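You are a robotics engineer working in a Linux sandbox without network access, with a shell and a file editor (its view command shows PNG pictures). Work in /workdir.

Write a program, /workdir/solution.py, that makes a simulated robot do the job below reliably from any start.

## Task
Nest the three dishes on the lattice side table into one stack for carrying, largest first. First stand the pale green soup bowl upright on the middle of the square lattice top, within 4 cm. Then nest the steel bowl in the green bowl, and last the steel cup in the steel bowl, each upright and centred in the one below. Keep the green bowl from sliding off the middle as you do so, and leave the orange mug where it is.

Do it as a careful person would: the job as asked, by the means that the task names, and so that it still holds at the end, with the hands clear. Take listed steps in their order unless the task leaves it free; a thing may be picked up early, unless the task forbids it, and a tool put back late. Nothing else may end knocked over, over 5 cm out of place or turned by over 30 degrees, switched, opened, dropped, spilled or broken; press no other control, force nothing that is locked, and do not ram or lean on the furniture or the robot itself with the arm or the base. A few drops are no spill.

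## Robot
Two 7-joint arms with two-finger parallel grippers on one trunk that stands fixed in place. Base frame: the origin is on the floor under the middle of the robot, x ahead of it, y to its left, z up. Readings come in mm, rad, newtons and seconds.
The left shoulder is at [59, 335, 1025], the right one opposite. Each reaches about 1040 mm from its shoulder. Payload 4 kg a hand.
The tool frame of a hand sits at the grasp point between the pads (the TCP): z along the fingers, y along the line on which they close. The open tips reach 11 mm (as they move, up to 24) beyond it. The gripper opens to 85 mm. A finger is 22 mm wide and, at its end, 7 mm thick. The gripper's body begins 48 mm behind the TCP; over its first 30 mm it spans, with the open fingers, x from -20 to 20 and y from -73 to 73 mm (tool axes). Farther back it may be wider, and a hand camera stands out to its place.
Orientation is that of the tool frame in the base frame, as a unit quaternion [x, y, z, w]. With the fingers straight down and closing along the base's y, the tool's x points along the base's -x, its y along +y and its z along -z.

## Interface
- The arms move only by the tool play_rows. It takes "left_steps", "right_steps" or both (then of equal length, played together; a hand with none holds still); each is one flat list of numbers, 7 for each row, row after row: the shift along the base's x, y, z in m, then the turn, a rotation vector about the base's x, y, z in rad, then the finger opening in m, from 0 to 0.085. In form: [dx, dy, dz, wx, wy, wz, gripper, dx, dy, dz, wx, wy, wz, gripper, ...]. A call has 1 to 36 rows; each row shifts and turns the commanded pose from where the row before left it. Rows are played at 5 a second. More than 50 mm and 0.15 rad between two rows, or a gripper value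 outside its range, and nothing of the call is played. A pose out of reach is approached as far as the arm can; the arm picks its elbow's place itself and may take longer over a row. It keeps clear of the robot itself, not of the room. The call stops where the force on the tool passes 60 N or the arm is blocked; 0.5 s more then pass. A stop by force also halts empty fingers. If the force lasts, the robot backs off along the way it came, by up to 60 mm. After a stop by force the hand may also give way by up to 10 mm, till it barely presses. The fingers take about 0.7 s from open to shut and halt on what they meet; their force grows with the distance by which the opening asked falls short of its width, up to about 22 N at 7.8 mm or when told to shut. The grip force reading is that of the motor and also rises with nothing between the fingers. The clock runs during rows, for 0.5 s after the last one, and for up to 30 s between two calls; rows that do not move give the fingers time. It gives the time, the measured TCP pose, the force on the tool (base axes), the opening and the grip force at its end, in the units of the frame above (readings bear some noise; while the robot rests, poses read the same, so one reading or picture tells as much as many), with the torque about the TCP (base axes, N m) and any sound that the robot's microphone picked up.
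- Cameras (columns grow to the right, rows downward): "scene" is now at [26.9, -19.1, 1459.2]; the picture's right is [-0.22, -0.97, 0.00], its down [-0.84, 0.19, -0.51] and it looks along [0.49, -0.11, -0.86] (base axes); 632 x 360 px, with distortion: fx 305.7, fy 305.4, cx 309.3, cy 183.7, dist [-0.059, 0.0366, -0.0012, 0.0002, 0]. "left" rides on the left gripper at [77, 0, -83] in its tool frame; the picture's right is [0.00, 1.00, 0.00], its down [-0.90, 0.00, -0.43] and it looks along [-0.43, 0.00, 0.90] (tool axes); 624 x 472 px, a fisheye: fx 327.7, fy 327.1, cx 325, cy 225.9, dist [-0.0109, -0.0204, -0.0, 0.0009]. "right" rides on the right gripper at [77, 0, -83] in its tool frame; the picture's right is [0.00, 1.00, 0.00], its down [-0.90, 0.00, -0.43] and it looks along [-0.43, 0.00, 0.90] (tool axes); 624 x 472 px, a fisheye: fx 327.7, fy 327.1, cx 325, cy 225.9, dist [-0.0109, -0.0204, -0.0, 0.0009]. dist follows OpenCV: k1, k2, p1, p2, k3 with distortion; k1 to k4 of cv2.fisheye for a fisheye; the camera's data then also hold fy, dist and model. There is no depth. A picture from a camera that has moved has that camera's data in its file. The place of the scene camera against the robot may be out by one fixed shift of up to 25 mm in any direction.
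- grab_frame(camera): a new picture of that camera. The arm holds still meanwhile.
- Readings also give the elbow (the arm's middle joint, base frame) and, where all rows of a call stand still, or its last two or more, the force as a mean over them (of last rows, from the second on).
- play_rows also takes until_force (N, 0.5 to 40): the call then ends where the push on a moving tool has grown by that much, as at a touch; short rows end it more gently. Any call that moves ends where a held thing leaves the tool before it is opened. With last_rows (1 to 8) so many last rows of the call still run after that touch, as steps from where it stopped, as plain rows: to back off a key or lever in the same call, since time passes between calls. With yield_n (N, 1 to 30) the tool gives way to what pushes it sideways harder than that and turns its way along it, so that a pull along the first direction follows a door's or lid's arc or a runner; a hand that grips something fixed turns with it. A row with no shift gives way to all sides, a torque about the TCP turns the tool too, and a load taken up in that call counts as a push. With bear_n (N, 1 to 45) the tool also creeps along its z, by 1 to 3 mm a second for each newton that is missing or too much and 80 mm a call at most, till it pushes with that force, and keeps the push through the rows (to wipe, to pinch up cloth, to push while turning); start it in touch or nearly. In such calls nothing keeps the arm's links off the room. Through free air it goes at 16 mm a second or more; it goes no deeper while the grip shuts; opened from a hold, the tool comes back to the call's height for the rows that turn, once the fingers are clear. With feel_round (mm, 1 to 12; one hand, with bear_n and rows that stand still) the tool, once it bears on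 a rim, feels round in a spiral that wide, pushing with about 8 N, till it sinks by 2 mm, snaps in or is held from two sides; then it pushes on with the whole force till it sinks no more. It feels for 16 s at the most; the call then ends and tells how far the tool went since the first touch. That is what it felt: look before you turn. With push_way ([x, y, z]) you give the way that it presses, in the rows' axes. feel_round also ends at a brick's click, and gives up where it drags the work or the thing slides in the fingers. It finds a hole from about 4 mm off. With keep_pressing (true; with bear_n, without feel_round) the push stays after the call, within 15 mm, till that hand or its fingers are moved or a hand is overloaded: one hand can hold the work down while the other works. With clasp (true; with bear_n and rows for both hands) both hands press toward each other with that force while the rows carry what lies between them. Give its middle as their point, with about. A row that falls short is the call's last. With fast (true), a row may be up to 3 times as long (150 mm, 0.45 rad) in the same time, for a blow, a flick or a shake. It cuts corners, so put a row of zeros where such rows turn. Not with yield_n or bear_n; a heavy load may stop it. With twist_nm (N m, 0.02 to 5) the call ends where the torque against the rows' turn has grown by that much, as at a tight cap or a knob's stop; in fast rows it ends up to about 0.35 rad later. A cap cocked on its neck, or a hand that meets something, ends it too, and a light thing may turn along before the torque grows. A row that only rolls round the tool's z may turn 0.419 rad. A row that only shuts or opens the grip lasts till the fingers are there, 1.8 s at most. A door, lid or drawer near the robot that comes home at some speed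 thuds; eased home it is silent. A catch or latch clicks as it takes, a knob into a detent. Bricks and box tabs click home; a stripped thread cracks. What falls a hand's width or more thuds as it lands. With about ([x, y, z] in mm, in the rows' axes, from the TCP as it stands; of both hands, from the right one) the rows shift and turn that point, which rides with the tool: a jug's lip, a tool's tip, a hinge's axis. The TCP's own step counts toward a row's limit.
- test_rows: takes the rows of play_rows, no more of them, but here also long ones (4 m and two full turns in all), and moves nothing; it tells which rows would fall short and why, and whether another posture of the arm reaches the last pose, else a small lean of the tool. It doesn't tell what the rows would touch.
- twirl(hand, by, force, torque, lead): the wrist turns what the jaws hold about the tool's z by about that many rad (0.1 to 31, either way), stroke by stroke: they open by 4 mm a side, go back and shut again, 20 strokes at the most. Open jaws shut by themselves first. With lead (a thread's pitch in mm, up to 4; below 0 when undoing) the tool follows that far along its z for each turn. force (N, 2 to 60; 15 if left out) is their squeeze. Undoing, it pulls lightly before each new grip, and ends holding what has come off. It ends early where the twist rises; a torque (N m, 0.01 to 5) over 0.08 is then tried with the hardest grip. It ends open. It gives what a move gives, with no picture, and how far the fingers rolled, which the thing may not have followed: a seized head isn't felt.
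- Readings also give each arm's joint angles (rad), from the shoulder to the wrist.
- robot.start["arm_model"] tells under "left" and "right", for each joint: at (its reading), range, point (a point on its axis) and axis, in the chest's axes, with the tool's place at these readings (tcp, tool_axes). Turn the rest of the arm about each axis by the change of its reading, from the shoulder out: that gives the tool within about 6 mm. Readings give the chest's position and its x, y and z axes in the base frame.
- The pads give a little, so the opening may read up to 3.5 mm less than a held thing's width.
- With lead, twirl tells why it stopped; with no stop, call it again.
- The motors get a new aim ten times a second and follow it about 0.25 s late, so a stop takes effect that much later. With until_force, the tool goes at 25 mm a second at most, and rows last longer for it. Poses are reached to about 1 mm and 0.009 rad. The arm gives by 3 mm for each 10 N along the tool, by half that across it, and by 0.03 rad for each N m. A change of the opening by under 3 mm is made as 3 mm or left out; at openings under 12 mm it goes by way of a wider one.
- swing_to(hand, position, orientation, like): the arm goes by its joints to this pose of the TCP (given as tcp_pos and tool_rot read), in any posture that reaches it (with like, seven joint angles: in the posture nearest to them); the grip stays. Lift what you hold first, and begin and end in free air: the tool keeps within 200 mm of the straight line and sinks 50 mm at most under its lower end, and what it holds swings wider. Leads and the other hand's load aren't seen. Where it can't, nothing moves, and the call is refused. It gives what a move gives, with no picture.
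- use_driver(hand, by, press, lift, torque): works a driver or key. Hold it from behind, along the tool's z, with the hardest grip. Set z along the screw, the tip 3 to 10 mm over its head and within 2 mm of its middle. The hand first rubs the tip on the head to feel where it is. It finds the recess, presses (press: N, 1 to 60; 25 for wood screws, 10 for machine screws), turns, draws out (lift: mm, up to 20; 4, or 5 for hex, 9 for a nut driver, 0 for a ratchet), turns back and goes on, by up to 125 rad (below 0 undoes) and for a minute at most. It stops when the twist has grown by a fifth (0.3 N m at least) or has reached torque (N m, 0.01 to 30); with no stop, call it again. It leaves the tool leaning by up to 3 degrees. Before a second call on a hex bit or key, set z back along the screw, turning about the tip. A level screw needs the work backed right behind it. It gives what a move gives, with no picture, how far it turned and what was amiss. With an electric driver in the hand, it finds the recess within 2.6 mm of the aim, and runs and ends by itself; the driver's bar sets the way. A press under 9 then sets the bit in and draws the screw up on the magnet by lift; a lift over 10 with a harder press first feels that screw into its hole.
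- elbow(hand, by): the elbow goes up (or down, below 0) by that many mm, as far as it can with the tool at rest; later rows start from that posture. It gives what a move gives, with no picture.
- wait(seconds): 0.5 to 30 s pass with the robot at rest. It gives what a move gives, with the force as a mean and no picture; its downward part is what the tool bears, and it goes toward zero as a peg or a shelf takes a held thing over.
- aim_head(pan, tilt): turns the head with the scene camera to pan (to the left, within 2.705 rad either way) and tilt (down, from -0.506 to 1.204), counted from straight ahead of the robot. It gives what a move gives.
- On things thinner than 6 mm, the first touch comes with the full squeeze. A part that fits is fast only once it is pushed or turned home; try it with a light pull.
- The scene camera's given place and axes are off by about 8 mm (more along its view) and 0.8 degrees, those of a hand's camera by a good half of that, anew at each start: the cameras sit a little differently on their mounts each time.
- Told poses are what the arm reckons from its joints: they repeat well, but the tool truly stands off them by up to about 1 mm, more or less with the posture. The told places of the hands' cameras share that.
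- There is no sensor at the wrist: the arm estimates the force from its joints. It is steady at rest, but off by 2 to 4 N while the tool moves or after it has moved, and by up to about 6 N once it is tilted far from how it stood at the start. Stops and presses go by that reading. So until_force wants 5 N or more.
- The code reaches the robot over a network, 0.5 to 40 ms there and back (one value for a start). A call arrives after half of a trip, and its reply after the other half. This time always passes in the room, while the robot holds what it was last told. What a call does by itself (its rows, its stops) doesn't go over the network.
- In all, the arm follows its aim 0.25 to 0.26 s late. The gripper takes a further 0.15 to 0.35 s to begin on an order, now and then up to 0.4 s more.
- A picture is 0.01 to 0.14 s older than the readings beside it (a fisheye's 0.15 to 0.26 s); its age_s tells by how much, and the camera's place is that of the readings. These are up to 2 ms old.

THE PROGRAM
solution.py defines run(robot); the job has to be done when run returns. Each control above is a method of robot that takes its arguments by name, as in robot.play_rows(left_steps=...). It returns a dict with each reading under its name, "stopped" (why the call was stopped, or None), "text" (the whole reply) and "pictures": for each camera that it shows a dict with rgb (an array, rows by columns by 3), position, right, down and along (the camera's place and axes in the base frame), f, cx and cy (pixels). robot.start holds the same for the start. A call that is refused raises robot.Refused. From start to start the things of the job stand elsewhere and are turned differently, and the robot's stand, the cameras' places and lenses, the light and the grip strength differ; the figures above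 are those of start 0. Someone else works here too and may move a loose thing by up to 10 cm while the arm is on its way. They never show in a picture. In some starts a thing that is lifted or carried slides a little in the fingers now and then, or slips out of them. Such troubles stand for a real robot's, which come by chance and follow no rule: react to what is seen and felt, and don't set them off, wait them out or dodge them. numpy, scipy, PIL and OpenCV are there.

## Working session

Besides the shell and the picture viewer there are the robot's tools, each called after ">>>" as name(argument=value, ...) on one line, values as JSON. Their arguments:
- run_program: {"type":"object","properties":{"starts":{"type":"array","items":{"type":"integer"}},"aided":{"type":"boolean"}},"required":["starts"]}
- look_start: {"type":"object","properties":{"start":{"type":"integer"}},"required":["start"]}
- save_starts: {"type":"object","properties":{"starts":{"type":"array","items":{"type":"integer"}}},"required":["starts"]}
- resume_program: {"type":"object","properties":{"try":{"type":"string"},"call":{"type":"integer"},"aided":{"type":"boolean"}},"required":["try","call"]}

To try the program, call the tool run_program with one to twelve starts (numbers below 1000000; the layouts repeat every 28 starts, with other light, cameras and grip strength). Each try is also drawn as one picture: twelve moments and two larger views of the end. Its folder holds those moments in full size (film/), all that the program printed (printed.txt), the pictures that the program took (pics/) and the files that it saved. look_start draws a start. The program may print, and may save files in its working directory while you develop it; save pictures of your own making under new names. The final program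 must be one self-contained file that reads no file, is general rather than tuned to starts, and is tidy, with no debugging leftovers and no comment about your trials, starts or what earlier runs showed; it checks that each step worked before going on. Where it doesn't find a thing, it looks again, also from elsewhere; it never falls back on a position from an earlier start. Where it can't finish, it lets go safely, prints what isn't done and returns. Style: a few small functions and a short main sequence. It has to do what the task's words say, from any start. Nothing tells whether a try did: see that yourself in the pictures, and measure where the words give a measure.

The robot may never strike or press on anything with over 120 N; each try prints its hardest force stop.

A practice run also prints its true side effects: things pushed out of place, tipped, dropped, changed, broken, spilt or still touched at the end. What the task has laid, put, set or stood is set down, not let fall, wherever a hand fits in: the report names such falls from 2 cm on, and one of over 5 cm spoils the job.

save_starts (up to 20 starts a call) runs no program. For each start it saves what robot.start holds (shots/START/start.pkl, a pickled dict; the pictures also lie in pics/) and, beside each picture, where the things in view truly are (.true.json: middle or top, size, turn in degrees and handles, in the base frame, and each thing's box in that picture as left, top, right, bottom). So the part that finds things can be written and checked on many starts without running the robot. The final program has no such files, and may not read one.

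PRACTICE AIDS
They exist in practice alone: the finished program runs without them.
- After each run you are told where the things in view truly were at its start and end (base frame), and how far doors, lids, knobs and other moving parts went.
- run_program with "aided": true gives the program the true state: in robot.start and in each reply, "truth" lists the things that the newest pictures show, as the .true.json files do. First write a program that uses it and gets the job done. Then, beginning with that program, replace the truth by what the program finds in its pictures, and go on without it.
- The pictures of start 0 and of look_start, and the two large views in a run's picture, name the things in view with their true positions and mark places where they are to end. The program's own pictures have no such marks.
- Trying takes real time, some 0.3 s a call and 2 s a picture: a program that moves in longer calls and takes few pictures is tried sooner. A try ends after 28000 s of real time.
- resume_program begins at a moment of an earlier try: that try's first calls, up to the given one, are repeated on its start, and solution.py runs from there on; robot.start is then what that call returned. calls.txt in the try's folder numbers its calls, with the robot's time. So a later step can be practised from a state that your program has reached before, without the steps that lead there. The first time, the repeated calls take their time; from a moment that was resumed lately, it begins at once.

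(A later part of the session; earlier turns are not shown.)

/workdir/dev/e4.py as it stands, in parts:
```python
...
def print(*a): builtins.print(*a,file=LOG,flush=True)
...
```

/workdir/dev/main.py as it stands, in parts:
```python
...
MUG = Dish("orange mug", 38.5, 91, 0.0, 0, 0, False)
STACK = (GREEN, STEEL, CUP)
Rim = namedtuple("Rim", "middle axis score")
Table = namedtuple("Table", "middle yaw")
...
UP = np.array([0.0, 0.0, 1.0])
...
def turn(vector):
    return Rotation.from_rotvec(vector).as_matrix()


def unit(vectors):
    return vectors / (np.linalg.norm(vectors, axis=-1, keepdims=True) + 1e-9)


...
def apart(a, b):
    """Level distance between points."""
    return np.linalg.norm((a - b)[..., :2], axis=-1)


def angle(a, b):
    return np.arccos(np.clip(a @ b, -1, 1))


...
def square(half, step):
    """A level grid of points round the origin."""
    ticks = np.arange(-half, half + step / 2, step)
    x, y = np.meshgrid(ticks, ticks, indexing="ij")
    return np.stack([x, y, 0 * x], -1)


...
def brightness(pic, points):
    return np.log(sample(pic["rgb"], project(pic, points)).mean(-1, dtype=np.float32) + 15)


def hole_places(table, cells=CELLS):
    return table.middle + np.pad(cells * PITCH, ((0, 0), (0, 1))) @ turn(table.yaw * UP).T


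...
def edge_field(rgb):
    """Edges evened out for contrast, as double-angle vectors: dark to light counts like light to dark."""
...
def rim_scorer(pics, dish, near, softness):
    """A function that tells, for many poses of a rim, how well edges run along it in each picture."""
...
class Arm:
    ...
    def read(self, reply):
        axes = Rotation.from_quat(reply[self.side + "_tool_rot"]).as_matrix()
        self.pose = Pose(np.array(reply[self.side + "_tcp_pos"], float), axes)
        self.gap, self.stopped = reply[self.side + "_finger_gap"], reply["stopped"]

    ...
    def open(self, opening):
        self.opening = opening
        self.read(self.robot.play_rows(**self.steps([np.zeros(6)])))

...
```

>>> run_program(starts=[8,14,15,16,17,18,19,20,21,22,23,25], aided=true)

```text
start 8: the program ran to its end; ended at 168 s after 115 calls; force stops 0; side effects: none; picture: runs/010_start8/film.png
truly, at the start (base frame, mm): soup bowl middle [776.0, -81.0, 526.0], turned -72.0 degrees; steel rice bowl middle [592.0, 18.0, 523.0], turned 137.0 degrees; steel cup middle [858.0, 68.0, 535.0], turned 41.0 degrees
truly, at the end (base frame, mm): soup bowl middle [777.0, -27.0, 526.0], turned -75.0 degrees; steel rice bowl middle [778.0, -28.0, 531.0], turned 139.0 degrees; steel cup middle [776.0, -26.0, 548.0], turned 32.0 degrees; lattice tray middle [774.0, -25.0, 491.0], turned -133.0 degrees
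The three dishes stand nested on the middle of the table.
enbowl elbowl eelcup None

start 14: the program ran to its end; ended at 171 s after 115 calls; force stops 0; side effects: none; picture: runs/010_start14/film.png
truly, at the start (base frame, mm): soup bowl middle [703.0, -237.0, 526.0], turned -167.0 degrees; lattice tray top [704.0, -25.0, 495.0], turned -135.0 degrees; steel rice bowl middle [568.0, 76.0, 523.0], turned -129.0 degrees; steel cup middle [809.0, 127.0, 535.0], turned 58.0 degrees
truly, at the end (base frame, mm): soup bowl middle [706.0, -25.0, 526.0], turned -157.0 degrees; lattice tray top [704.0, -25.0, 495.0], turned -135.0 degrees; steel rice bowl middle [706.0, -24.0, 531.0], turned -120.0 degrees; steel cup middle [707.0, -26.0, 548.0], turned 46.0 degrees; lattice tray middle [704.0, -25.0, 491.0], turned -133.0 degrees
The three dishes stand nested on the middle of the table.
enbowl elbowl eelcup None

start 15: the program ran to its end; ended at 173 s after 115 calls; force stops 0; side effects: none; picture: runs/010_start15/film.png
truly, at the start (base frame, mm): soup bowl middle [725.0, -122.0, 526.0], turned -9.0 degrees; lattice tray top [668.0, 11.0, 495.0], turned -135.0 degrees; steel rice bowl middle [481.0, 0.0, 523.0], turned -135.0 degrees; steel cup middle [778.0, 129.0, 535.0], turned -61.0 degrees; lattice tray middle [668.0, 11.0, 491.0], turned -133.0 degrees
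truly, at the end (base frame, mm): soup bowl middle [667.0, 11.0, 526.0], turned 1.0 degrees; steel rice bowl middle [667.0, 12.0, 531.0], turned -180.0 degrees; steel cup middle [666.0, 12.0, 548.0], turned -73.0 degrees; lattice tray middle [668.0, 11.0, 491.0], turned -133.0 degrees
The three dishes stand nested on the middle of the table.
enbowl elbowl eelcup None

start 16: the program ran to its end; ended at 189 s after 127 calls; force stops 0; side effects: none; picture: runs/010_start16/film.png
truly, at the start (base frame, mm): soup bowl middle [717.0, -222.0, 526.0], turned 135.0 degrees; lattice tray top [739.0, 11.0, 495.0], turned -135.0 degrees; steel rice bowl middle [582.0, -94.0, 523.0], turned -6.0 degrees; steel cup middle [659.0, 167.0, 535.0], turned -70.0 degrees; lattice tray middle [739.0, 11.0, 491.0], turned -133.0 degrees
truly, at the end (base frame, mm): soup bowl middle [743.0, 7.0, 526.0], turned 122.0 degrees; lattice tray top [739.0, 11.0, 495.0], turned -135.0 degrees; steel rice bowl middle [744.0, 7.0, 531.0], turned -23.0 degrees; steel cup middle [744.0, 6.0, 548.0], turned -54.0 degrees; lattice tray middle [739.0, 11.0, 491.0], turned -133.0 degrees
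The three dishes stand nested on the middle of the table.
enbowl elbowl eelcup NOTAKE eelcup None

start 17: the program ran to its end; ended at 203 s after 144 calls; force stops 0; side effects: none; picture: runs/010_start17/film.png
truly, at the start (base frame, mm): soup bowl middle [751.0, -195.0, 526.0], turned 75.0 degrees; lattice tray top [774.0, -25.0, 495.0], turned -135.0 degrees; steel rice bowl middle [712.0, 60.0, 523.0], turned -130.0 degrees; steel cup middle [862.0, 45.0, 535.0], turned 153.0 degrees
truly, at the end (base frame, mm): soup bowl middle [765.0, -32.0, 526.0], turned 63.0 degrees; steel rice bowl middle [765.0, -32.0, 531.0], turned -120.0 degrees; steel cup middle [766.0, -32.0, 548.0], turned 140.0 degrees; lattice tray middle [774.0, -25.0, 491.0], turned -133.0 degrees
The three dishes stand nested on the middle of the table.
elbowl enbowl elbowl eelcup None

start 18: the program ran to its end; ended at 177 s after 115 calls; force stops 0; side effects: none; picture: runs/010_start18/film.png
truly, at the start (base frame, mm): soup bowl middle [730.0, -40.0, 526.0], turned 26.0 degrees; lattice tray top [704.0, 46.0, 495.0], turned -135.0 degrees; steel rice bowl middle [451.0, 28.0, 523.0], turned -34.0 degrees; steel cup middle [700.0, 205.0, 535.0], turned -26.0 degrees; lattice tray middle [704.0, 46.0, 491.0], turned -133.0 degrees
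truly, at the end (base frame, mm): soup bowl middle [702.0, 49.0, 526.0], turned 38.0 degrees; lattice tray top [704.0, 46.0, 495.0], turned -135.0 degrees; steel rice bowl middle [704.0, 49.0, 531.0], turned -51.0 degrees; steel cup middle [703.0, 51.0, 548.0], turned -35.0 degrees; lattice tray middle [704.0, 46.0, 491.0], turned -133.0 degrees
The three dishes stand nested on the middle of the table.
enbowl elbowl eelcup None

start 19: the program ran to its end; ended at 271 s after 186 calls; force stops 0; side effects: none; picture: runs/010_start19/film.png
truly, at the start (base frame, mm): soup bowl middle [710.0, -196.0, 526.0], turned 49.0 degrees; lattice tray top [704.0, 46.0, 495.0], turned -135.0 degrees; steel rice bowl middle [571.0, -10.0, 523.0], turned -32.0 degrees; steel cup middle [655.0, 236.0, 535.0], turned -88.0 degrees; lattice tray middle [704.0, 46.0, 491.0], turned -133.0 degrees; mug middle [900.0, 13.0, 541.0], turned -45.0 degrees
truly, at the end (base frame, mm): soup bowl middle [708.0, 42.0, 526.0], turned 43.0 degrees; lattice tray top [704.0, 46.0, 495.0], turned -135.0 degrees; steel rice bowl middle [709.0, 43.0, 531.0], turned 3.0 degrees; steel cup middle [708.0, 42.0, 548.0], turned -70.0 degrees; lattice tray middle [704.0, 46.0, 491.0], turned -133.0 degrees
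The three dishes stand nested on the middle of the table.
enbowl elbowl stop@71:and): the held thing left the tool; NOBRING elbowl NOBRING elbowl eelcup NOTAKE eelcup None

start 20: the program ran to its end; ended at 176 s after 115 calls; force stops 0; side effects: none; picture: runs/010_start20/film.png
truly, at the start (base frame, mm): soup bowl middle [803.0, -37.0, 526.0], turned 132.0 degrees; lattice tray top [774.0, 46.0, 495.0], turned -135.0 degrees; steel rice bowl middle [643.0, 90.0, 523.0], turned -70.0 degrees; steel cup middle [849.0, 220.0, 535.0], turned -162.0 degrees
truly, at the end (base frame, mm): soup bowl middle [776.0, 50.0, 526.0], turned 129.0 degrees; lattice tray top [774.0, 46.0, 495.0], turned -135.0 degrees; steel rice bowl middle [776.0, 50.0, 531.0], turned -59.0 degrees; steel cup middle [776.0, 50.0, 548.0], turned -172.0 degrees; lattice tray middle [774.0, 46.0, 491.0], turned -133.0 degrees
The three dishes stand nested on the middle of the table.
enbowl elbowl eelcup None

start 21: the program ran to its end; ended at 204 s after 136 calls; force stops 0; side effects: none; picture: runs/010_start21/film.png
truly, at the start (base frame, mm): soup bowl middle [750.0, -242.0, 526.0], turned 131.0 degrees; lattice tray top [704.0, -25.0, 495.0], turned -135.0 degrees; steel rice bowl middle [496.0, -23.0, 523.0], turned 40.0 degrees; steel cup middle [849.0, 91.0, 535.0], turned 42.0 degrees; lattice tray middle [704.0, -25.0, 491.0], turned -133.0 degrees; mug middle [900.0, -58.0, 541.0], turned -45.0 degrees
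truly, at the end (base frame, mm): soup bowl middle [706.0, -24.0, 526.0], turned 140.0 degrees; lattice tray top [704.0, -25.0, 495.0], turned -135.0 degrees; steel rice bowl middle [707.0, -24.0, 531.0], turned 67.0 degrees; steel cup middle [706.0, -26.0, 548.0], turned 33.0 degrees; lattice tray middle [704.0, -25.0, 491.0], turned -133.0 degrees
The three dishes stand nested on the middle of the table.
enbowl elbowl stop@71:and): the held thing left the tool; NOBRING elbowl eelcup None

start 22: the program ran to its end; ended at 173 s after 115 calls; force stops 0; side effects: none; picture: runs/010_start22/film.png
truly, at the start (base frame, mm): soup bowl middle [749.0, -157.0, 526.0], turned 45.0 degrees; lattice tray top [668.0, 11.0, 495.0], turned -135.0 degrees; steel rice bowl middle [445.0, 17.0, 523.0], turned -139.0 degrees; steel cup middle [787.0, 103.0, 535.0], turned 126.0 degrees; lattice tray middle [668.0, 11.0, 491.0], turned -133.0 degrees
truly, at the end (base frame, mm): soup bowl middle [668.0, 9.0, 526.0], turned 53.0 degrees; lattice tray top [668.0, 11.0, 495.0], turned -135.0 degrees; steel rice bowl middle [668.0, 8.0, 531.0], turned -139.0 degrees; steel cup middle [670.0, 8.0, 548.0], turned 120.0 degrees; lattice tray middle [668.0, 11.0, 491.0], turned -133.0 degrees
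The three dishes stand nested on the middle of the table.
enbowl elbowl eelcup None

start 23: the program ran to its end; ended at 174 s after 115 calls; force stops 0; side effects: none; picture: runs/010_start23/film.png
truly, at the start (base frame, mm): soup bowl middle [709.0, -94.0, 526.0], turned -12.0 degrees; lattice tray top [704.0, 46.0, 495.0], turned -135.0 degrees; steel rice bowl middle [564.0, 137.0, 523.0], turned -138.0 degrees; steel cup middle [672.0, 188.0, 535.0], turned -54.0 degrees
truly, at the end (base frame, mm): soup bowl middle [701.0, 42.0, 526.0], turned -27.0 degrees; lattice tray top [704.0, 46.0, 495.0], turned -135.0 degrees; steel rice bowl middle [701.0, 42.0, 531.0], turned -169.0 degrees; steel cup middle [702.0, 40.0, 548.0], turned -59.0 degrees; lattice tray middle [704.0, 46.0, 491.0], turned -133.0 degrees
The three dishes stand nested on the middle of the table.
enbowl elbowl eelcup None

start 25: the program ran to its end; ended at 168 s after 115 calls; force stops 0; side effects: none; picture: runs/010_start25/film.png
truly, at the start (base frame, mm): soup bowl middle [670.0, -246.0, 526.0], turned 108.0 degrees; lattice tray top [704.0, -25.0, 495.0], turned -135.0 degrees; steel rice bowl middle [556.0, -89.0, 523.0], turned 51.0 degrees; steel cup middle [760.0, 120.0, 535.0], turned 102.0 degrees; lattice tray middle [704.0, -25.0, 491.0], turned -133.0 degrees
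truly, at the end (base frame, mm): soup bowl middle [706.0, -27.0, 526.0], turned 124.0 degrees; lattice tray top [704.0, -25.0, 495.0], turned -135.0 degrees; steel rice bowl middle [707.0, -27.0, 531.0], turned 88.0 degrees; steel cup middle [704.0, -29.0, 548.0], turned 104.0 degrees; lattice tray middle [704.0, -25.0, 491.0], turned -133.0 degrees
The three dishes stand nested on the middle of the table.
enbowl elbowl eelcup None
```

```bash
cd /workdir; for d in runs/010_*; do echo $d; grep HELD $d/log.txt | sed -E 's/.*HELD (.{7}) \[[^]]*\] (e\[[^]]*\]) tilt ([0-9/]*) (s\[[^]]*\]) EXP .{7} \[[^]]*\] (e\[[^]]*\]).*/  \1 fit \2 \3 \4 exp \5/' | paste - - ; done | cut -c1-200
```

```text
runs/010_start14
  green b fit e[ 0.5  1.3 -2.1] 0/1 s[0.4 0.6] exp e[ 0.3  2.3 -2.9]	  green b fit e[ 1.1  3.  -2.2] 0/0 s[0.42 0.6 ] exp e[ 1.3  2.3 -1.6]
  steel b fit e[ 0.4  0.2 -0.8] 0/2 s[0.69 0.78] exp e[ 0.6 -2.9  0.3]	  steel b fit e[ 0.1  1.1 -1.2] 0/1 s[0.69 0.57] exp e[ 0.4  1.  -1.4]
  steel c fit e[ 0.8  0.5 -0.3] 0/0 s[0.93 0.43] exp e[-0.4  0.  -0.9]	  steel c fit e[ 0.3  1.7 -0.3] 0/0 s[0.93 0.36] exp e[1.3 1.5 0.7]
runs/010_start15
  green b fit e[ 0.1  1.7 -0.9] 0/0 s[0.42 0.54] exp e[ 0.3 -0.3  0.2]	  green b fit e[ 0.5  2.9 -1.9] 0/1 s[0.4  0.53] exp e[ 0.6  2.4 -1.6]
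  steel b fit e[ 0.6 -1.  -1.5] 1/2 s[0.62 0.65] exp e[-4.1  0.6  0.3]	  steel b fit e[ 0.9 -0.  -0.1] 0/1 s[0.59 0.65] exp e[ 1.  -1.1 -0.3]
  steel c fit e[-0.3  1.5  2.2] 0/1 s[0.86 0.32] exp e[-1.4  0.4  4.2]	  steel c fit e[0.1 0.5 2.5] 0/0 s[0.93 0.25] exp e[-0.5  1.7  1.9]
runs/010_start16
  green b fit e[ 0.4  1.6 -1.2] 0/1 s[0.46 0.52] exp e[-2.1  2.5 -0.9]	  green b fit e[-0.   1.  -1.7] 0/1 s[0.43 0.49] exp e[-0.1  1.1 -1.4]
  steel b fit e[-0.1 -0.1 -1.2] 0/1 s[0.65 0.63] exp e[-3.4  0.7  0.6]	  steel b fit e[ 1.  -0.  -1.1] 0/0 s[0.63 0.64] exp e[ 0.3  0.1 -1.6]
  steel c fit e[-0.2 -1.2 -0.1] 0/1 s[0.94 0.55] exp e[ 3.2 -1.9  0.2]	  steel c fit e[ 0.2 -0.9 -0.4] 0/1 s[0.93 0.33] exp e[-0.1 -1.1 -0.6]
runs/010_start17
  steel b fit e[ 0.9  0.4 -1.3] 1/1 s[0.7  0.35] exp e[-0.1  1.7 -0.4]	  steel b fit e[ 1.1  0.3 -1.9] 0/1 s[0.71 0.35] exp e[ 1.7 -0.1 -1.7]
  green b fit e[ 1.9  2.2 -3.7] 0/0 s[0.45 0.54] exp e[-1.   3.  -2.5]	  green b fit e[ 2.5  1.4 -5.2] 0/0 s[0.43 0.54] exp e[ 1.7  2.5 -3.6]
  steel b fit e[ 1.2  1.3 -2.4] 0/2 s[0.68 0.38] exp e[1.3 1.7 2.8]	  steel b fit e[ 2.5  2.  -4.4] 0/2 s[0.64 0.21] exp e[ 0.6  1.1 -2.7]
  steel c fit e[ 1.8 -0.  -2. ] 0/0 s[0.56 0.93] exp e[ 0.6 -0.2 -0.7]	  steel c fit e[ 1.9 -0.3 -1.5] 0/0 s[0.5  0.97] exp e[ 2.3 -0.6 -2.7]
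runs/010_start18
  green b fit e[ 4.2 -1.3 -2.1] 0/1 s[0.24 0.49] exp e[ 0.7 -3.   0.3]	  green b fit e[ 3.9 -2.2 -1.4] 0/0 s[0.22 0.49] exp e[ 3.9 -1.6 -1.8]
  steel b fit e[-3.  -1.8  0.8] 0/1 s[0.65 0.48] exp e[-0.7  3.4  1.7]	  steel b fit e[-3.5 -1.3  1.2] 0/2 s[0.66 0.1 ] exp e[-2.3 -0.8  1. ]
  steel c fit e[-0.5 -0.4  0.7] 0/0 s[0.98 0.56] exp e[-0.1  1.1  0.8]	  steel c fit e[-0.3 -1.   1.3] 0/0 s[0.96 0.4 ] exp e[-0.6 -1.1  0.8]
runs/010_start19
  green b fit e[-1.7  1.9 -0.7] 0/1 s[0.42 0.53] exp e[-0.   0.5  7. ]	  green b fit e[-1.8  1.5 -1. ] 0/1 s[0.4  0.53] exp e[-1.2  2.2 -0.7]
  steel b fit e[-1.8  0.1 -0.4] 0/1 s[0.44 0.69] exp e[-0.6 -0.3  2.7]	  steel b fit e[-5.2  3.   6.5] 0/1 s[0.3  0.65] exp e[-1.8  0.2  0. ]
  steel b fit e[-2.   0.8  1. ] 0/1 s[0.44 0.72] exp e[-3.7  4.2  5.8]	  steel b fit e[-2.7  2.8  3.1] 0/1 s[0.35 0.69] exp e[-2.   1.5  0.5]
  steel b fit e[-1.3  0.5  0.5] 0/0 s[0.46 0.72] exp e[-0.6 -1.   2.1]	  steel b fit e[-4.2  3.2  4.2] 0/0 s[0.34 0.65] exp e[-1.2  0.8 -0.6]
  steel c fit e[0.4 0.5 0.9] 0/0 s[0.94 0.6 ] exp e[-0.4 -0.7  0.6]	  steel c fit e[-0.7  0.7 -0. ] 0/0 s[0.91 0.5 ] exp e[-0.   0.9  0.5]
runs/010_start20
  green b fit e[ 0.2  1.5 -2.2] 1/1 s[0.39 0.54] exp e[ 0.2  0.5 -2.7]	  green b fit e[ 0.5  1.9 -2.6] 0/0 s[0.4  0.55] exp e[ 0.2  2.1 -2.6]
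  steel b fit e[-0.7 -0.4 -1.4] 0/0 s[0.69 0.84] exp e[-1.3 -1.2 -2.1]	  steel b fit e[-1.5 -1.7  2. ] 0/0 s[0.51 0.51] exp e[-0.3 -0.2 -1.4]
  steel c fit e[-1.5 -0.9  0.7] 0/0 s[0.96 0.34] exp e[-1.1 -0.3 -0.3]	  steel c fit e[-0.   0.1 -1.1] 0/0 s[0.96 0.37] exp e[-1.2 -1.2 -0.3]
runs/010_start21
  green b fit e[-0.2  1.4 -1.3] 0/0 s[0.42 0.52] exp e[ 1.3  1.  -1.8]	  green b fit e[-0.1  1.7 -1.9] 0/0 s[0.4  0.51] exp e[-0.4  1.8 -1.8]
  steel b fit e[-0.4 -0.7 -1.4] 0/1 s[0.67 0.82] exp e[-1.8 -1.9 -0.2]	  steel b fit e[-1.4 -1.9  0.4] 0/2 s[0.58 0.54] exp e[ 0.2 -1.  -0.9]
  steel c fit e[ 3.1  1.4 -3.3] 0/0 s[0.79 0.39] exp e[ 0.6 -0.3 -0.7]	  steel c fit e[ 1.1  0.3 -2.5] 0/0 s[0.81 0.36] exp e[ 2.9  1.  -3.4]
runs/010_start22
  green b fit e[ 1.9  0.8 -1.7] 0/2 s[0.44 0.51] exp e[-2.9  1.4 -2.7]	  green b fit e[ 0.9  1.2 -1.9] 0/2 s[0.43 0.5 ] exp e[ 0.8  1.5 -1.7]
  steel b fit e[ 0.2  0.6 -1.5] 0/1 s[0.72 0.47] exp e[ 1.2  1.1 -0.5]	  steel b fit e[ 0.9  0.1 -1.3] 0/1 s[0.73 0.35] exp e[ 0.   0.2 -1.3]
  steel c fit e[-0.1  1.3  0.5] 0/2 s[0.9  0.49] exp e[-1.8  2.2 -5.5]	  steel c fit e[-0.1  1.8  1.4] 0/2 s[0.93 0.34] exp e[-0.4  1.1  0.4]
runs/010_start23
  green b fit e[ 1.5  2.  -2.8] 0/1 s[0.4  0.48] exp e[-0.6  0.5  2.4]	  green b fit e[ 2.3  1.6 -2.9] 0/1 s[0.41 0.46] exp e[ 2.4  1.7 -2.6]
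  steel b fit e[ 0.9  2.1 -5.4] 0/2 s[0.68 0.42] exp e[ 3.5 -1.4  0.1]	  steel b fit e[ 1.7  1.8 -5.7] 0/2 s[0.63 0.07] exp e[ 0.5  2.4 -6.2]
  steel c fit e[ 1.5  0.4 -0.6] 0/0 s[0.95 0.56] exp e[ 0.9 -0.3 -1.6]	  steel c fit e[ 0.7  0.7 -1.3] 0/0 s[0.94 0.45] exp e[ 1.1  0.3 -1.1]
runs/010_start25
  green b fit e[ 1.4  1.1 -3.4] 0/0 s[0.39 0.48] exp e[ 2.3  2.1 -1.4]	  green b fit e[-0.6  3.4 -3.6] 0/0 s[0.33 0.51] exp e[ 1.   1.8 -3.8]
  steel b fit e[ 0.6  0.8 -1.3] 0/1 s[0.5  0.67] exp e[ 1.8 -0.3 -0.5]	  steel b fit e[-0.9  2.4  0.9] 0/1 s[0.18 0.65] exp e[ 0.5  1.1 -1.9]
  steel c fit e[ 1.   1.1 -0.7] 0/1 s[0.94 0.57] exp e[-0.4 -0.2 -0.8]	  steel c fit e[ 1.   1.5 -0.4] 0/1 s[0.94 0.41] exp e[ 0.5  1.3 -0.9]
runs/010_start8
  green b fit e[ 2.4  1.9 -3.5] 0/1 s[0.44 0.55] exp e[-2.   4.  -1.5]	  green b fit e[ 1.   2.5 -2.4] 0/1 s[0.42 0.56] exp e[ 2.5  1.3 -2.4]
  steel b fit e[-1.8 -0.7 -0.6] 0/1 s[0.66 0.37] exp e[-0.3  2.7 -1.6]	  steel b fit e[-2.4 -1.4  0.1] 0/1 s[0.66 0.43] exp e[-1.9 -0.2 -0.8]
  steel c fit e[ 1.4 -0.4 -2.2] 0/0 s[0.56 0.93] exp e[ 1.2 -0.6 -3.5]	  steel c fit e[ 0.9 -0.7 -1.9] 0/0 s[0.53 0.92] exp e[ 1.9 -1.  -2.1]
```

```bash
cd /workdir; sed -n '/NEXT (.steel bowl/,$p' runs/010_start19/log.txt | sed 's/q \[[^]]*\]//' | cut -c1-190 | head -90
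```

```text
102.0 NEXT ('steel bowl', array([704.78,  43.29, 554.66]))
102.0 PLAN 0.4s 40 [(np.float64(0.42), 'right'), (np.float64(0.42), 'right'), (np.float64(0.53), 'right')]
107.0   #59 swing_to right [538.8, 29.4, 686.9] gap 84.7 F [0.3, -1.7, 0.5]  
108.3   #61 play_rows right [538.5, 29.2, 686.4] gap 36.0 F [-0.1, -1.6, -1.0]  
111.7   #62 play_rows right [538.9, 29.9, 616.4] gap 36.0 F [-1.3, -0.9, -1.0]  
112.7 LOOK 15 #65
116.5   #66 play_rows right [538.8, 29.7, 556.3] gap 36.0 F [-1.5, -1.6, 0.6]  
117.5 LOOK 16 #69
119.0   #70 play_rows right [538.9, 29.7, 556.8] gap 3.2 F [-1.0, -2.1, 0.2]  
119.0 TAKE True
120.8   #71 play_rows right [542.5, 30.4, 633.5] gap 0.0 F [-1.1, -1.7, 0.2]  stopped in row 8 (right hand): the held thing left the tool; the commanded 
120.8 BRING False
121.9   #72 play_rows right [542.6, 30.5, 633.5] gap 13.9 F [-1.1, -1.5, 0.0]  
123.6   #73 play_rows right [542.6, 30.2, 678.8] gap 13.9 F [-0.5, -0.5, 0.3]  
124.3   #74 play_rows right [542.3, 30.0, 685.2] gap 13.9 F [-0.8, -0.8, -0.3]  
126.0   #75 play_rows right [542.1, 29.9, 684.9] gap 85.3 F [-0.8, -0.8, -0.4]  
129.9   #76 swing_to right [553.4, -184.9, 792.5] gap 85.3 F [-2.1, -1.3, 0.1]  
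131.0 LOOK 17 #79
131.0 RIMS 0.7s 
         green b [705.  43. 552.] e[ 0.5 -0.6 -4.2] tilt 0/0 s[0.47 0.49] 
         steel b [556.  -1. 551.] e[-1.5  1.3  0.6] tilt 0/0 s[0.79 0.78] 
         steel c [655. 235. 576.] e[-0.1 -0.8  1.7] tilt 0/0 s[0.58 0.96] 
         orange  [888.  27. 585.] s[0.72 0.67]
131.0 NEXT ('steel bowl', array([704.51,  43.42, 554.8 ]))
131.0 PLAN 0.4s 40 [(np.float64(0.42), 'right'), (np.float64(0.42), 'right'), (np.float64(0.53), 'right')]
136.1   #80 swing_to right [526.4, 38.6, 686.6] gap 85.3 F [-0.5, -0.4, 0.0]  
137.5   #82 play_rows right [526.4, 38.6, 686.7] gap 35.7 F [-0.5, -0.5, 0.1]  
140.8   #83 play_rows right [525.3, 38.7, 616.2] gap 35.7 F [-0.9, 0.2, -0.1]  
141.8 LOOK 18 #86
145.5   #87 play_rows right [525.6, 38.2, 556.3] gap 35.7 F [-0.3, -0.4, 0.4]  
146.5 LOOK 19 #90
147.8   #91 play_rows right [525.8, 38.5, 556.7] gap 6.7 F [0.3, 0.3, 0.4]  
147.8 TAKE True
151.5   #92 play_rows right [660.4, 66.8, 632.6] gap 6.4 F [-1.2, -1.0, -0.3]  
152.5 LOOK 20 #95
152.5 HELD steel b [703.  44. 624.] e[-1.8  0.1 -0.4] tilt 0/1 s[0.44 0.69] EXP steel b [704.  44. 627.] e[-0.6 -0.3  2.7] tilt 0/1 s[0.58 0.71] vs expected [-1.2   0.42 -3.04] 0.0 deg
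154.8   #96 play_rows right [661.4, 65.9, 577.4] gap 6.4 F [-0.6, -0.6, -0.4]  
155.8 LOOK 21 #99
155.8 HELD steel b [701.  46. 575.] e[-5.2  3.   6.5] tilt 0/1 s[0.3  0.65] EXP steel b [704.  43. 569.] e[-1.8  0.2  0. ] tilt 0/1 s[0.44 0.69] vs expected [-3.33  2.76  6.48] 0.0 deg
158.5   #100 play_rows right [665.1, 63.8, 568.0] gap 6.7 F [-1.7, -0.6, 0.0]  stopped in row 10 (right hand): the force on the tool changed by as much as
158.5 BRING False
162.0   #101 play_rows right [528.8, 33.3, 629.3] gap 6.4 F [0.0, -1.5, -0.5]  
163.0 LOOK 22 #104
163.0 HELD steel b [558.  -4. 621.] e[-2.   0.8  1. ] tilt 0/1 s[0.44 0.72] EXP steel b [557.  -1. 626.] e[-3.7  4.2  5.8] tilt 0/1 s[0.3  0.65] vs expected [ 1.7  -3.44 -4.85] 0.0 deg
165.3   #105 play_rows right [527.7, 36.4, 572.5] gap 6.4 F [-0.8, -0.6, 0.0]  
166.3 LOOK 23 #108
166.3 HELD steel b [556.   1. 568.] e[-2.7  2.8  3.1] tilt 0/1 s[0.35 0.69] EXP steel b [557.  -1. 565.] e[-2.   1.5  0.5] tilt 0/1 s[0.44 0.72] vs expected [-0.68  1.3   2.6 ] 0.0 deg
169.2   #109 play_rows right [527.3, 36.2, 558.4] gap 6.4 F [-1.4, -1.6, 1.0]  stopped in row 11 (right hand): the force on the tool changed by as much as
169.2 BRING True
170.6   #110 play_rows right [527.7, 35.0, 558.3] gap 13.9 F [-0.9, -1.2, -0.4]  
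172.3   #111 play_rows right [527.8, 35.1, 603.6] gap 13.9 F [-0.2, -0.9, 0.6]  
173.9   #112 play_rows right [527.6, 34.8, 685.1] gap 13.9 F [-1.5, -1.7, -0.2]  
175.4   #113 play_rows right [527.2, 35.4, 685.4] gap 85.3 F [-1.1, -2.0, 0.4]  
179.4   #114 swing_to right [553.3, -184.4, 792.3] gap 85.3 F [-0.8, -1.5, -0.9]  
180.4 LOOK 24 #117
180.4 RIMS 0.7s 
         green b [708.  42. 553.] e[-0.3  0.2 -3.6] tilt 0/0 s[0.46 0.54] 
         steel b [558.  -3. 551.] e[-1.1  0.4  0.1] tilt 0/0 s[0.77 0.78] 
         steel c [655. 235. 575.] e[ 0.1 -0.8  1.4] tilt 0/0 s[0.57 0.96] 
         orange  [889.  26. 585.] s[0.71 0.69]
180.4 NEXT ('steel bowl', array([707.73,  42.16, 555.38]))
180.4 PLAN 0.4s 40 [(np.float64(0.42), 'right'), (np.float64(0.42), 'right'), (np.float64(0.53), 'right')]
185.6   #118 swing_to right [527.6, 37.0, 686.6] gap 85.3 F [-0.8, -2.0, -0.3]  
187.1   #120 play_rows right [527.7, 36.9, 686.6] gap 36.0 F [-0.8, -2.1, -0.3]  
190.4   #121 play_rows right [526.3, 36.5, 615.3] gap 36.0 F [-2.3, -0.1, 0.7]  
191.4 LOOK 25 #124
195.1   #125 play_rows right [527.7, 36.6, 555.8] gap 36.0 F [-1.6, -0.3, 0.8]  
196.1 LOOK 26 #128
197.6   #129 play_rows right [527.9, 36.8, 556.3] gap 6.7 F [-1.4, -0.3, 0.5]  
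197.6 TAKE True
201.3   #130 play_rows right [664.1, 65.8, 633.8] gap 6.7 F [-1.2, -1.0, -1.1]  
202.3 LOOK 27 #133
202.3 HELD steel b [707.  44. 627.] e[-1.3  0.5  0.5] tilt 0/0 s[0.46 0.72] EXP steel b [707.  42. 629.] e[-0.6 -1.   2.1] tilt 0/0 s[0.56 0.7 ] vs expected [-0.68  1.5  -1.6 ] 0.0 deg
204.4   #134 play_rows right [665.1, 63.8, 575.4] gap 6.7 F [-1.6, -0.7, 0.1]  
205.4 LOOK 28 #137
205.4 HELD steel b [705.  44. 574.] e[-4.2  3.2  4.2] tilt 0/0 s[0.34 0.65] EXP steel b [708.  42. 569.] e[-1.2  0.8 -0.6] tilt 0/0 s[0.46 0.72] vs expected [-2.99  2.39  4.81] 0.0 deg
208.3   #138 play_rows right [669.5, 62.7, 565.5] gap 6.7 F [-0.5, -1.4, 0.4]  stopped in row 11 (right hand): the force on the tool changed by as much as
208.3 BRING True
209.7   #139 play_rows right [669.1, 62.5, 565.0] gap 13.6 F [1.4, -1.1, 0.7]  
211.4   #140 play_rows right [667.7, 62.4, 609.3] gap 13.9 F [-0.3, -2.0, 0.8]  
212.7   #141 play_rows right [667.6, 62.1, 685.5] gap 13.9 F [-1.4, -0.8, 0.1]  
214.2   #142 play_rows right [668.1, 62.4, 685.5] gap 84.7 F [-0.9, -0.9, 0.4]  
218.0   #143 swing_to right [553.9, -184.2, 792.2] gap 84.7 F [-0.5, -1.4, 1.1]  
219.1 LOOK 29 #146
219.1 RIMS 0.7s 
         green b [709.  42. 556.] e[ 0.7 -0.1 -0.8] tilt 0/0 s[0.58 0.58] 
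         steel b [708.  42. 557.] e[-1.5 -0.6 -1. ] tilt 0/1 s[0.78 0.75] 
         steel c [655. 235. 575.] e[-0.1 -0.9  1.2] tilt 0/0 s[0.58 0.97] 
         orange  [888.  26. 585.] s[0.71 0.68]
219.1 NEXT ('steel cup', array([707.52,  42.44, 585.98]))
```

```bash
cd /workdir; cat > dev/data.py <<'EOF'
import sys,glob,pickle,re,numpy as np,cv2
sys.path.insert(0,'/workdir/dev')
import main as M
np.set_printoptions(suppress=True,linewidth=200,precision=2)
NAME={'green bowl':'soup bowl','steel bowl':'steel rice bowl','steel cup':'steel cup','orange mug':'mug'}
HH={'green bowl':30.5,'steel bowl':27.5,'steel cup':40}
def load(run,k,edges=True):
    d=pickle.load(open(f'{run}/look_{k:02d}.pkl','rb'))
    if edges:
        for p in d['pics']: p['edges']=M.edge_field(p['rgb'])
    if d['table']: d['table']=M.Table(*d['table'])
    return d
def true_top(d,dish):
    t=d['truth'].get(NAME[dish.name])
    return None if t is None else np.array(t['centre'])+[0,0,HH[dish.name]]
def kinds(run):
    """look number -> kind"""
    out={};L=open(run+'/log.txt').read().split('\n')
    for i,l in enumerate(L):
        m=re.search(r'LOOK (\d+)',l)
        if m:
            nx=L[i+1]
            out[int(m.group(1))]='survey' if 'RIMS' in nx else 'held' if 'HELD' in nx else 'cal' if ('swing' in nx or 'CAL' in nx) else 'take'
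    return out
RUNS=sorted(glob.glob('/workdir/runs/01*_start*'))
EOF
cat > dev/r1.py <<'EOF'
from data import *
from collections import defaultdict
acc=defaultdict(list)
dR=np.arange(-4,4.1,1);dz=np.arange(-5,3.1,1)
for run in RUNS:
    for k,kind in kinds(run).items():
        if kind=='cal': continue
        d=load(run,k)
        for dish in M.STACK:
            t=true_top(d,dish)
            if t is None: continue
            g=np.array([M.rim_scorer(d['pics'],dish._replace(radius=dish.radius+r),t,0)(t+dz[:,None]*M.UP,np.tile(M.UP,(len(dz),1))) for r in dR])
            for j,p in enumerate(d['pics']):
                dist=np.linalg.norm(p['position']-t)
                if g[:,j].max()>0.3: acc[dish.name,dist<220].append(g[:,j])
for key,v in sorted(acc.items()):
    m=np.mean(v,0);print(key,len(v),'rows dR',dR,'cols dz',dz);print((m*100).round().astype(int))
EOF
cd dev; time python3 r1.py
```

```text
('green bowl', np.False_) 265 rows dR [-4. -3. -2. -1.  0.  1.  2.  3.  4.] cols dz [-5. -4. -3. -2. -1.  0.  1.  2.  3.]
[[32 31 29 28 28 28 28 29 30]
 [35 36 36 36 36 35 35 35 34]
 [37 39 41 42 43 43 42 40 37]
 [39 41 43 45 47 47 46 44 39]
 [41 43 44 46 47 47 45 43 39]
 [43 45 46 46 45 43 41 38 35]
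 [42 44 45 44 42 39 35 32 30]
 [37 38 39 38 36 33 30 27 25]
 [29 29 29 28 27 26 24 23 21]]
('green bowl', np.True_) 91 rows dR [-4. -3. -2. -1.  0.  1.  2.  3.  4.] cols dz [-5. -4. -3. -2. -1.  0.  1.  2.  3.]
[[20 19 19 19 20 23 24 23 21]
 [21 20 20 20 22 24 24 23 21]
 [21 22 23 24 26 27 25 23 21]
 [23 24 26 29 31 30 27 24 21]
 [26 26 28 32 32 29 26 22 20]
 [28 30 32 31 28 24 21 19 17]
 [27 29 30 28 24 20 17 15 14]
 [22 22 21 18 16 14 13 11 11]
 [15 14 13 11  9  9  9  9  9]]
('steel bowl', np.False_) 285 rows dR [-4. -3. -2. -1.  0.  1.  2.  3.  4.] cols dz [-5. -4. -3. -2. -1.  0.  1.  2.  3.]
[[18 17 17 18 19 20 22 23 25]
 [25 26 28 29 31 31 32 31 30]
 [33 36 39 42 43 43 41 39 35]
 [40 45 49 52 52 51 48 43 39]
 [45 50 53 55 54 52 49 45 40]
 [46 50 51 52 51 49 46 43 39]
 [44 45 46 45 44 42 40 38 36]
 [38 39 38 37 36 35 34 33 31]
 [32 31 30 29 29 28 28 27 26]]
('steel bowl', np.True_) 87 rows dR [-4. -3. -2. -1.  0.  1.  2.  3.  4.] cols dz [-5. -4. -3. -2. -1.  0.  1.  2.  3.]
[[ 8  8  8  8  9 12 15 18 19]
 [10  9  9 10 13 17 21 22 21]
 [13 13 14 17 21 25 26 24 23]
 [20 22 26 30 33 32 29 27 25]
 [28 32 36 39 39 36 33 30 27]
 [31 35 38 38 35 33 30 27 25]
 [31 35 35 33 30 28 25 24 23]
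 [30 30 27 25 23 21 20 19 18]
 [24 21 18 16 14 13 12 13 13]]
('steel cup', np.False_) 296 rows dR [-4. -3. -2. -1.  0.  1.  2.  3.  4.] cols dz [-5. -4. -3. -2. -1.  0.  1.  2.  3.]
[[26 29 31 33 33 32 30 29 28]
 [31 36 41 44 44 42 39 36 32]
 [37 44 50 55 55 53 49 43 36]
 [42 50 57 62 63 61 55 48 40]
 [47 54 60 63 64 61 56 49 42]
 [50 55 58 59 59 57 52 47 41]
 [48 51 52 51 50 48 46 42 38]
 [42 43 42 40 39 38 36 34 31]
 [34 32 31 29 28 27 27 26 25]]
('steel cup', np.True_) 68 rows dR [-4. -3. -2. -1.  0.  1.  2.  3.  4.] cols dz [-5. -4. -3. -2. -1.  0.  1.  2.  3.]
[[ 6  6  6  7  9 11 12 14 16]
 [ 9  9 10 11 14 16 18 21 23]
 [16 18 21 24 26 27 28 29 29]
 [28 33 37 38 37 36 37 36 33]
 [35 40 43 46 47 46 41 35 30]
 [39 44 49 50 46 40 35 31 28]
 [43 44 43 40 38 34 32 27 23]
 [34 33 33 32 30 27 23 20 17]
 [26 25 23 20 17 14 13 12 13]]
real	0m18.955s
user	0m17.892s
sys	0m0.802s
```

```bash
cd /workdir/dev; cat > r2.py <<'EOF'
from data import *
from collections import defaultdict
from main import unit,Rim,rim_scorer,UP
D={d.name:d for d in M.STACK}
def fit(pics,dish,guess,shift,rise,tilt,stages=(2.5,1),pen=0.0):
    random=np.random.default_rng(0)
    doubt=np.array([shift,shift,rise,tilt,tilt,tilt]);spread=doubt
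    start=np.r_[guess.middle,guess.axis];poses=start[None]
    for softness in stages:
        scores=rim_scorer(pics,dish,guess.middle,softness)
        for _ in range(8//len(stages)):
            tries=poses[random.integers(len(poses),size=500)]+random.normal(size=(500,6))*spread
            poses=np.vstack([poses,tries]);poses[:,3:]=unit(poses[:,3:])
            each=scores(poses[:,:3],poses[:,3:])
            order=np.argsort(pen*np.linalg.norm((poses-start)/(doubt+1e-9),axis=1)-each.sum(0))[:16]
            poses,spread=poses[order],spread*0.62
    return Rim(poses[0,:3],poses[0,3:],each[:,order[0]])
V={'old':lambda p,d,g:fit(p,d,g,1.5,1.5,0),
   'fine':lambda p,d,g:fit(p,d,g,3,4,0,(1,)),
   'fine.03':lambda p,d,g:fit(p,d,g,3,4,0,(1,),0.03),
   'fine.06':lambda p,d,g:fit(p,d,g,3,4,0,(1,),0.06),
   'f.5 .06':lambda p,d,g:fit(p,d,g,3,4,0,(0.5,),0.06),
   'f1.5 .06':lambda p,d,g:fit(p,d,g,3,4,0,(1.5,),0.06),
   'tilt.06':lambda p,d,g:fit(p,d,g,3,4,0.04,(1,),0.06),
   'none':lambda p,d,g:g}
acc=defaultdict(list)
for run in RUNS:
    K=kinds(run)
    for k,name,guess,args,res in pickle.load(open(run+'/fits.pkl','rb')):
        if K[k] not in('held','take'): continue
        d=load(run,k);dish=D[name];t=true_top(d,dish)-UP
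        g=Rim(*guess)
        if np.linalg.norm(g.middle-t)>15: continue
        for v,f in V.items():
            r=f(d['pics'],dish,g);e=r.middle-t
            acc[K[k],name,v].append((np.hypot(*e[:2]),abs(e[2]),r.score.sum(),np.degrees(M.angle(r.axis,UP))))
for key,v in sorted(acc.items()):
    v=np.array(v);print(key,len(v),'mean',v.mean(0),'max',v.max(0),'minscore %.2f'%v[:,2].min())
EOF
time python3 r2.py
```

```text
('held', 'green bowl', 'f.5 .06') 24 mean [2.07 1.16 0.84 0.24] max [4.39 4.29 0.92 0.51] minscore 0.61
('held', 'green bowl', 'f1.5 .06') 24 mean [2.26 1.17 1.02 0.24] max [4.13 3.15 1.12 0.51] minscore 0.81
('held', 'green bowl', 'fine') 24 mean [2.37 1.16 0.93 0.24] max [4.23 4.3  1.02 0.51] minscore 0.71
('held', 'green bowl', 'fine.03') 24 mean [2.29 1.15 0.92 0.24] max [4.32 4.14 1.02 0.51] minscore 0.71
('held', 'green bowl', 'fine.06') 24 mean [2.27 1.15 0.92 0.24] max [4.24 3.   1.02 0.51] minscore 0.70
('held', 'green bowl', 'none') 24 mean [2.31 1.53 1.04 0.24] max [4.29 8.04 1.4  0.51] minscore 0.72
('held', 'green bowl', 'old') 24 mean [2.42 1.33 0.92 0.24] max [4.51 4.25 1.02 0.51] minscore 0.71
('held', 'green bowl', 'tilt.06') 24 mean [2.16 0.93 0.95 0.84] max [4.28 4.25 1.04 2.26] minscore 0.70
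('held', 'steel bowl', 'f.5 .06') 30 mean [1.43 1.36 1.05 0.27] max [4.94 5.48 1.45 0.63] minscore 0.70
('held', 'steel bowl', 'f1.5 .06') 30 mean [1.43 1.1  1.17 0.27] max [5.15 6.06 1.56 0.63] minscore 0.78
('held', 'steel bowl', 'fine') 30 mean [1.57 1.07 1.13 0.27] max [3.82 5.49 1.53 0.63] minscore 0.75
('held', 'steel bowl', 'fine.03') 30 mean [1.43 1.03 1.13 0.27] max [3.13 4.97 1.53 0.63] minscore 0.75
('held', 'steel bowl', 'fine.06') 30 mean [1.44 1.1  1.13 0.27] max [5.04 5.75 1.53 0.63] minscore 0.74
('held', 'steel bowl', 'none') 30 mean [2.07 1.53 1.23 0.27] max [5.42 6.83 1.53 0.63] minscore 0.95
('held', 'steel bowl', 'old') 30 mean [2.01 1.73 1.12 0.27] max [5.64 6.95 1.53 0.63] minscore 0.70
('held', 'steel bowl', 'tilt.06') 30 mean [1.45 1.08 1.14 0.81] max [5.05 5.72 1.54 2.76] minscore 0.74
('held', 'steel cup', 'f.5 .06') 24 mean [1.25 1.18 1.25 0.2 ] max [2.1  2.01 1.47 0.4 ] minscore 1.02
('held', 'steel cup', 'f1.5 .06') 24 mean [1.2  1.01 1.44 0.2 ] max [2.29 2.49 1.63 0.4 ] minscore 1.22
('held', 'steel cup', 'fine') 24 mean [1.24 0.91 1.4  0.2 ] max [2.53 3.42 1.57 0.4 ] minscore 1.18
('held', 'steel cup', 'fine.03') 24 mean [1.19 0.86 1.4  0.2 ] max [2.5  2.48 1.57 0.4 ] minscore 1.17
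('held', 'steel cup', 'fine.06') 24 mean [1.17 0.88 1.4  0.2 ] max [2.47 2.38 1.57 0.4 ] minscore 1.17
('held', 'steel cup', 'none') 24 mean [1.47 1.46 1.48 0.2 ] max [3.73 5.49 1.75 0.4 ] minscore 1.18
('held', 'steel cup', 'old') 24 mean [1.35 1.2  1.37 0.2 ] max [2.86 3.4  1.54 0.4 ] minscore 1.17
('held', 'steel cup', 'tilt.06') 24 mean [1.22 0.85 1.42 1.13] max [2.15 2.28 1.58 3.34] minscore 1.17
('take', 'green bowl', 'f.5 .06') 24 mean [1.92 1.29 1.01 0.  ] max [3.24 2.77 1.32 0.  ] minscore 0.72
('take', 'green bowl', 'f1.5 .06') 24 mean [1.6  1.47 1.2  0.  ] max [2.86 3.07 1.49 0.  ] minscore 0.84
('take', 'green bowl', 'fine') 24 mean [1.72 1.36 1.1  0.  ] max [3.11 2.67 1.4  0.  ] minscore 0.82
('take', 'green bowl', 'fine.03') 24 mean [1.77 1.27 1.09 0.  ] max [3.03 2.65 1.4  0.  ] minscore 0.78
('take', 'green bowl', 'fine.06') 24 mean [1.78 1.27 1.09 0.  ] max [3.01 2.83 1.4  0.  ] minscore 0.77
('take', 'green bowl', 'none') 24 mean [1.98 1.92 1.16 0.  ] max [3.57 5.04 1.4  0.  ] minscore 0.82
('take', 'green bowl', 'old') 24 mean [1.66 1.36 1.09 0.  ] max [3.31 3.   1.4  0.  ] minscore 0.75
('take', 'green bowl', 'tilt.06') 24 mean [1.61 1.29 1.16 1.22] max [2.88 2.84 1.43 2.19] minscore 0.78
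('take', 'steel bowl', 'f.5 .06') 32 mean [1.35 1.21 1.13 0.  ] max [3.   3.12 1.34 0.  ] minscore 0.83
('take', 'steel bowl', 'f1.5 .06') 32 mean [1.43 1.16 1.26 0.  ] max [2.35 3.35 1.5  0.  ] minscore 0.92
('take', 'steel bowl', 'fine') 32 mean [1.51 1.06 1.21 0.  ] max [3.39 3.03 1.43 0.  ] minscore 0.90
('take', 'steel bowl', 'fine.03') 32 mean [1.46 1.07 1.21 0.  ] max [3.13 2.79 1.43 0.  ] minscore 0.90
('take', 'steel bowl', 'fine.06') 32 mean [1.37 1.03 1.21 0.  ] max [2.36 2.95 1.43 0.  ] minscore 0.90
('take', 'steel bowl', 'none') 32 mean [1.51 1.16 1.37 0.  ] max [3.32 3.5  1.6  0.  ] minscore 1.00
('take', 'steel bowl', 'old') 32 mean [1.55 1.15 1.21 0.  ] max [3.4  3.03 1.43 0.  ] minscore 0.90
('take', 'steel bowl', 'tilt.06') 32 mean [1.4  1.02 1.22 0.45] max [2.39 3.11 1.46 1.23] minscore 0.92
('take', 'steel cup', 'f.5 .06') 24 mean [1.27 1.51 1.39 0.  ] max [3.52 5.54 1.65 0.  ] minscore 1.10
('take', 'steel cup', 'f1.5 .06') 24 mean [1.22 1.2  1.56 0.  ] max [2.44 4.72 1.82 0.  ] minscore 1.33
('take', 'steel cup', 'fine') 24 mean [1.17 1.22 1.5  0.  ] max [3.17 5.04 1.75 0.  ] minscore 1.26
('take', 'steel cup', 'fine.03') 24 mean [1.15 1.2  1.5  0.  ] max [2.91 4.99 1.74 0.  ] minscore 1.26
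('take', 'steel cup', 'fine.06') 24 mean [1.16 1.16 1.5  0.  ] max [2.6  4.96 1.74 0.  ] minscore 1.26
('take', 'steel cup', 'none') 24 mean [1.27 1.3  1.59 0.  ] max [4.03 5.09 1.89 0.  ] minscore 1.25
('take', 'steel cup', 'old') 24 mean [1.16 1.3  1.5  0.  ] max [2.86 4.74 1.75 0.  ] minscore 1.24
('take', 'steel cup', 'tilt.06') 24 mean [1.17 1.16 1.52 0.72] max [2.43 4.82 1.76 2.34] minscore 1.28
real	0m51.288s
user	0m50.551s
sys	0m0.650s
```

```bash
cd /workdir/dev; cat > r3.py <<'EOF'
from data import *
from collections import defaultdict
from main import *
def open_holes(pic,table):
    patch=square(20,5).reshape(-1,3);frame=np.abs(patch).max(-1)>17;core=np.abs(patch).max(-1)<6
    light=brightness(pic,hole_places(table)[:,None]+patch@turn(table.yaw*UP).T)
    return hole_places(table)[light[:,frame].min(1)-light[:,core].mean(1)>0.1]
def pierced(pics,table,dish,spots):
    n=0
    for pic in pics:
        holes=open_holes(pic,table)
        through=holes+(pic['position']-holes)*dish.height/(pic['position'][2]-table.middle[2])
        n=n+(apart(spots[:,None],through)<dish.radius).sum(1)
    return n
acc=defaultdict(list)
for run in sorted(glob.glob('/workdir/runs/009*'))+RUNS:
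    for k,kind in kinds(run).items():
        if kind!='survey': continue
        d=load(run,k);table=d['table']
        if any(a[1][0][2]<700 for a in d['arms']): continue
        tr={dish:true_top(d,dish) for dish in STACK}
        tr[MUG]=table.middle+[183,-20,91]
        for dish in STACK:
            if abs(tr[dish][2]-495-dish.height)>2: continue
            spots=square(215,5).reshape(-1,3)@turn(table.yaw*UP).T+table.middle+dish.height*UP
            sc=rim_scorer(d['pics'],dish,table.middle,2.5)(spots,np.tile(UP,(len(spots),1)))
            n=pierced(d['pics'],table,dish,spots)
            near=apart(spots,tr[dish])<8
            far=apart(spots,tr[dish])>25
            free=far.copy()
            for o,t in tr.items(): free&=apart(spots,t)>o.radius+dish.radius-15
            s=sc.sum(0);s2=s-0.1*n
            acc[dish.name].append((s[near].max(),n[near][s[near].argmax()],s[far].max(),s[free].max(),s2[near].max(),s2[far].max(),s2[free].max(),s2[near].max()-s2[far].max(),len(open_holes(d['pics'][0],table)),len(open_holes(d['pics'][1],table))))
print('true, holes@true, far, free | with holes: true far free margin, nholes')
for key,v in acc.items():
    v=np.array(v);print(key,len(v));print(' min',v.min(0));print(' med',np.median(v,0));print(' max',v.max(0))
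EOF
time python3 r3.py
```

```text
true, holes@true, far, free | with holes: true far free margin, nholes
green bowl 74
 min [ 0.69  0.    0.44  0.31  0.63  0.19 -0.16  0.28 71.   68.  ]
 med [ 1.18  0.    0.54  0.4   1.18  0.37  0.04  0.78 84.5  78.5 ]
 max [ 1.41  2.    0.76  0.53  1.41  0.62  0.2   1.11 96.   90.  ]
steel bowl 39
 min [ 1.24  0.    0.47  0.31  1.24  0.47  0.21  0.54 71.   68.  ]
 med [ 1.32  0.    0.65  0.4   1.31  0.65  0.26  0.7  80.   74.  ]
 max [ 1.5   1.    0.75  0.48  1.5   0.75  0.39  0.89 89.   88.  ]
steel cup 59
 min [ 1.28  0.    0.72  0.47  1.28  0.72  0.37  0.42 71.   68.  ]
 med [ 1.53  0.    0.81  0.58  1.53  0.81  0.5   0.74 82.   76.  ]
 max [ 1.79  1.    0.9   0.69  1.79  0.9   0.65  0.97 91.   88.  ]
real	0m25.037s
user	0m24.096s
sys	0m1.224s
```

```bash
cd /workdir; cat > dev/expo.py <<'EOF'
import pickle,glob,numpy as np,os
rows=[]
for f in sorted(glob.glob('shots/*/start.pkl'),key=lambda f:int(f.split('/')[1])):
    st=pickle.load(open(f,'rb'));r=[int(f.split('/')[1])]
    for c in('left','right','scene'):
        im=st['pictures'][c]['rgb'][:300] if c!='scene' else st['pictures'][c]['rgb']
        g=im.min(-1);r+=[round(100*(g>=250).mean()),int(np.percentile(im.mean(-1),90))]
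    rows.append(r)
R=np.array(rows)
print('start sat90 left, right, scene',len(R))
print('brightest pairs');print(R[np.argsort(-np.minimum(R[:,2]+R[:,1],R[:,4]+R[:,3]))[:8]])
print('brightest single');print(R[np.argsort(-np.maximum(R[:,2]+R[:,1],R[:,4]+R[:,3]))[:8]])
print('darkest');print(R[np.argsort(np.maximum(R[:,2],R[:,4]))[:5]])
EOF
python3 dev/expo.py
```

```text
start sat90 left, right, scene 40
brightest pairs
[[ 12  24 255   1 241   0 210]
 [ 30   0 243   0 222   0 216]
 [ 28   0 223   0 220   2 230]
 [  0   2 240   0 218   0 196]
 [ 39   0 222   0 217   0 210]
 [  6   0 215   0 210   4 238]
 [ 22   0 215   0 210   1 239]
 [ 14   0 209   0 219   0 205]]
brightest single
[[ 12  24 255   1 241   0 210]
 [  8   0 207   7 251   0 229]
 [ 30   0 243   0 222   0 216]
 [  0   2 240   0 218   0 196]
 [ 29   0 180   1 238   1 230]
 [ 10   0 201   0 235   0 201]
 [  4   0 233   0 189   0 187]
 [ 25   0 228   0 207   6 243]]
darkest
[[  5   0 187   0 187   6 239]
 [ 24   0 188   0 181   0 195]
 [ 37   0 183   0 191   0 211]
 [ 19   0 183   0 193   0 182]
 [  7   0 193   0 192   0 166]]
```

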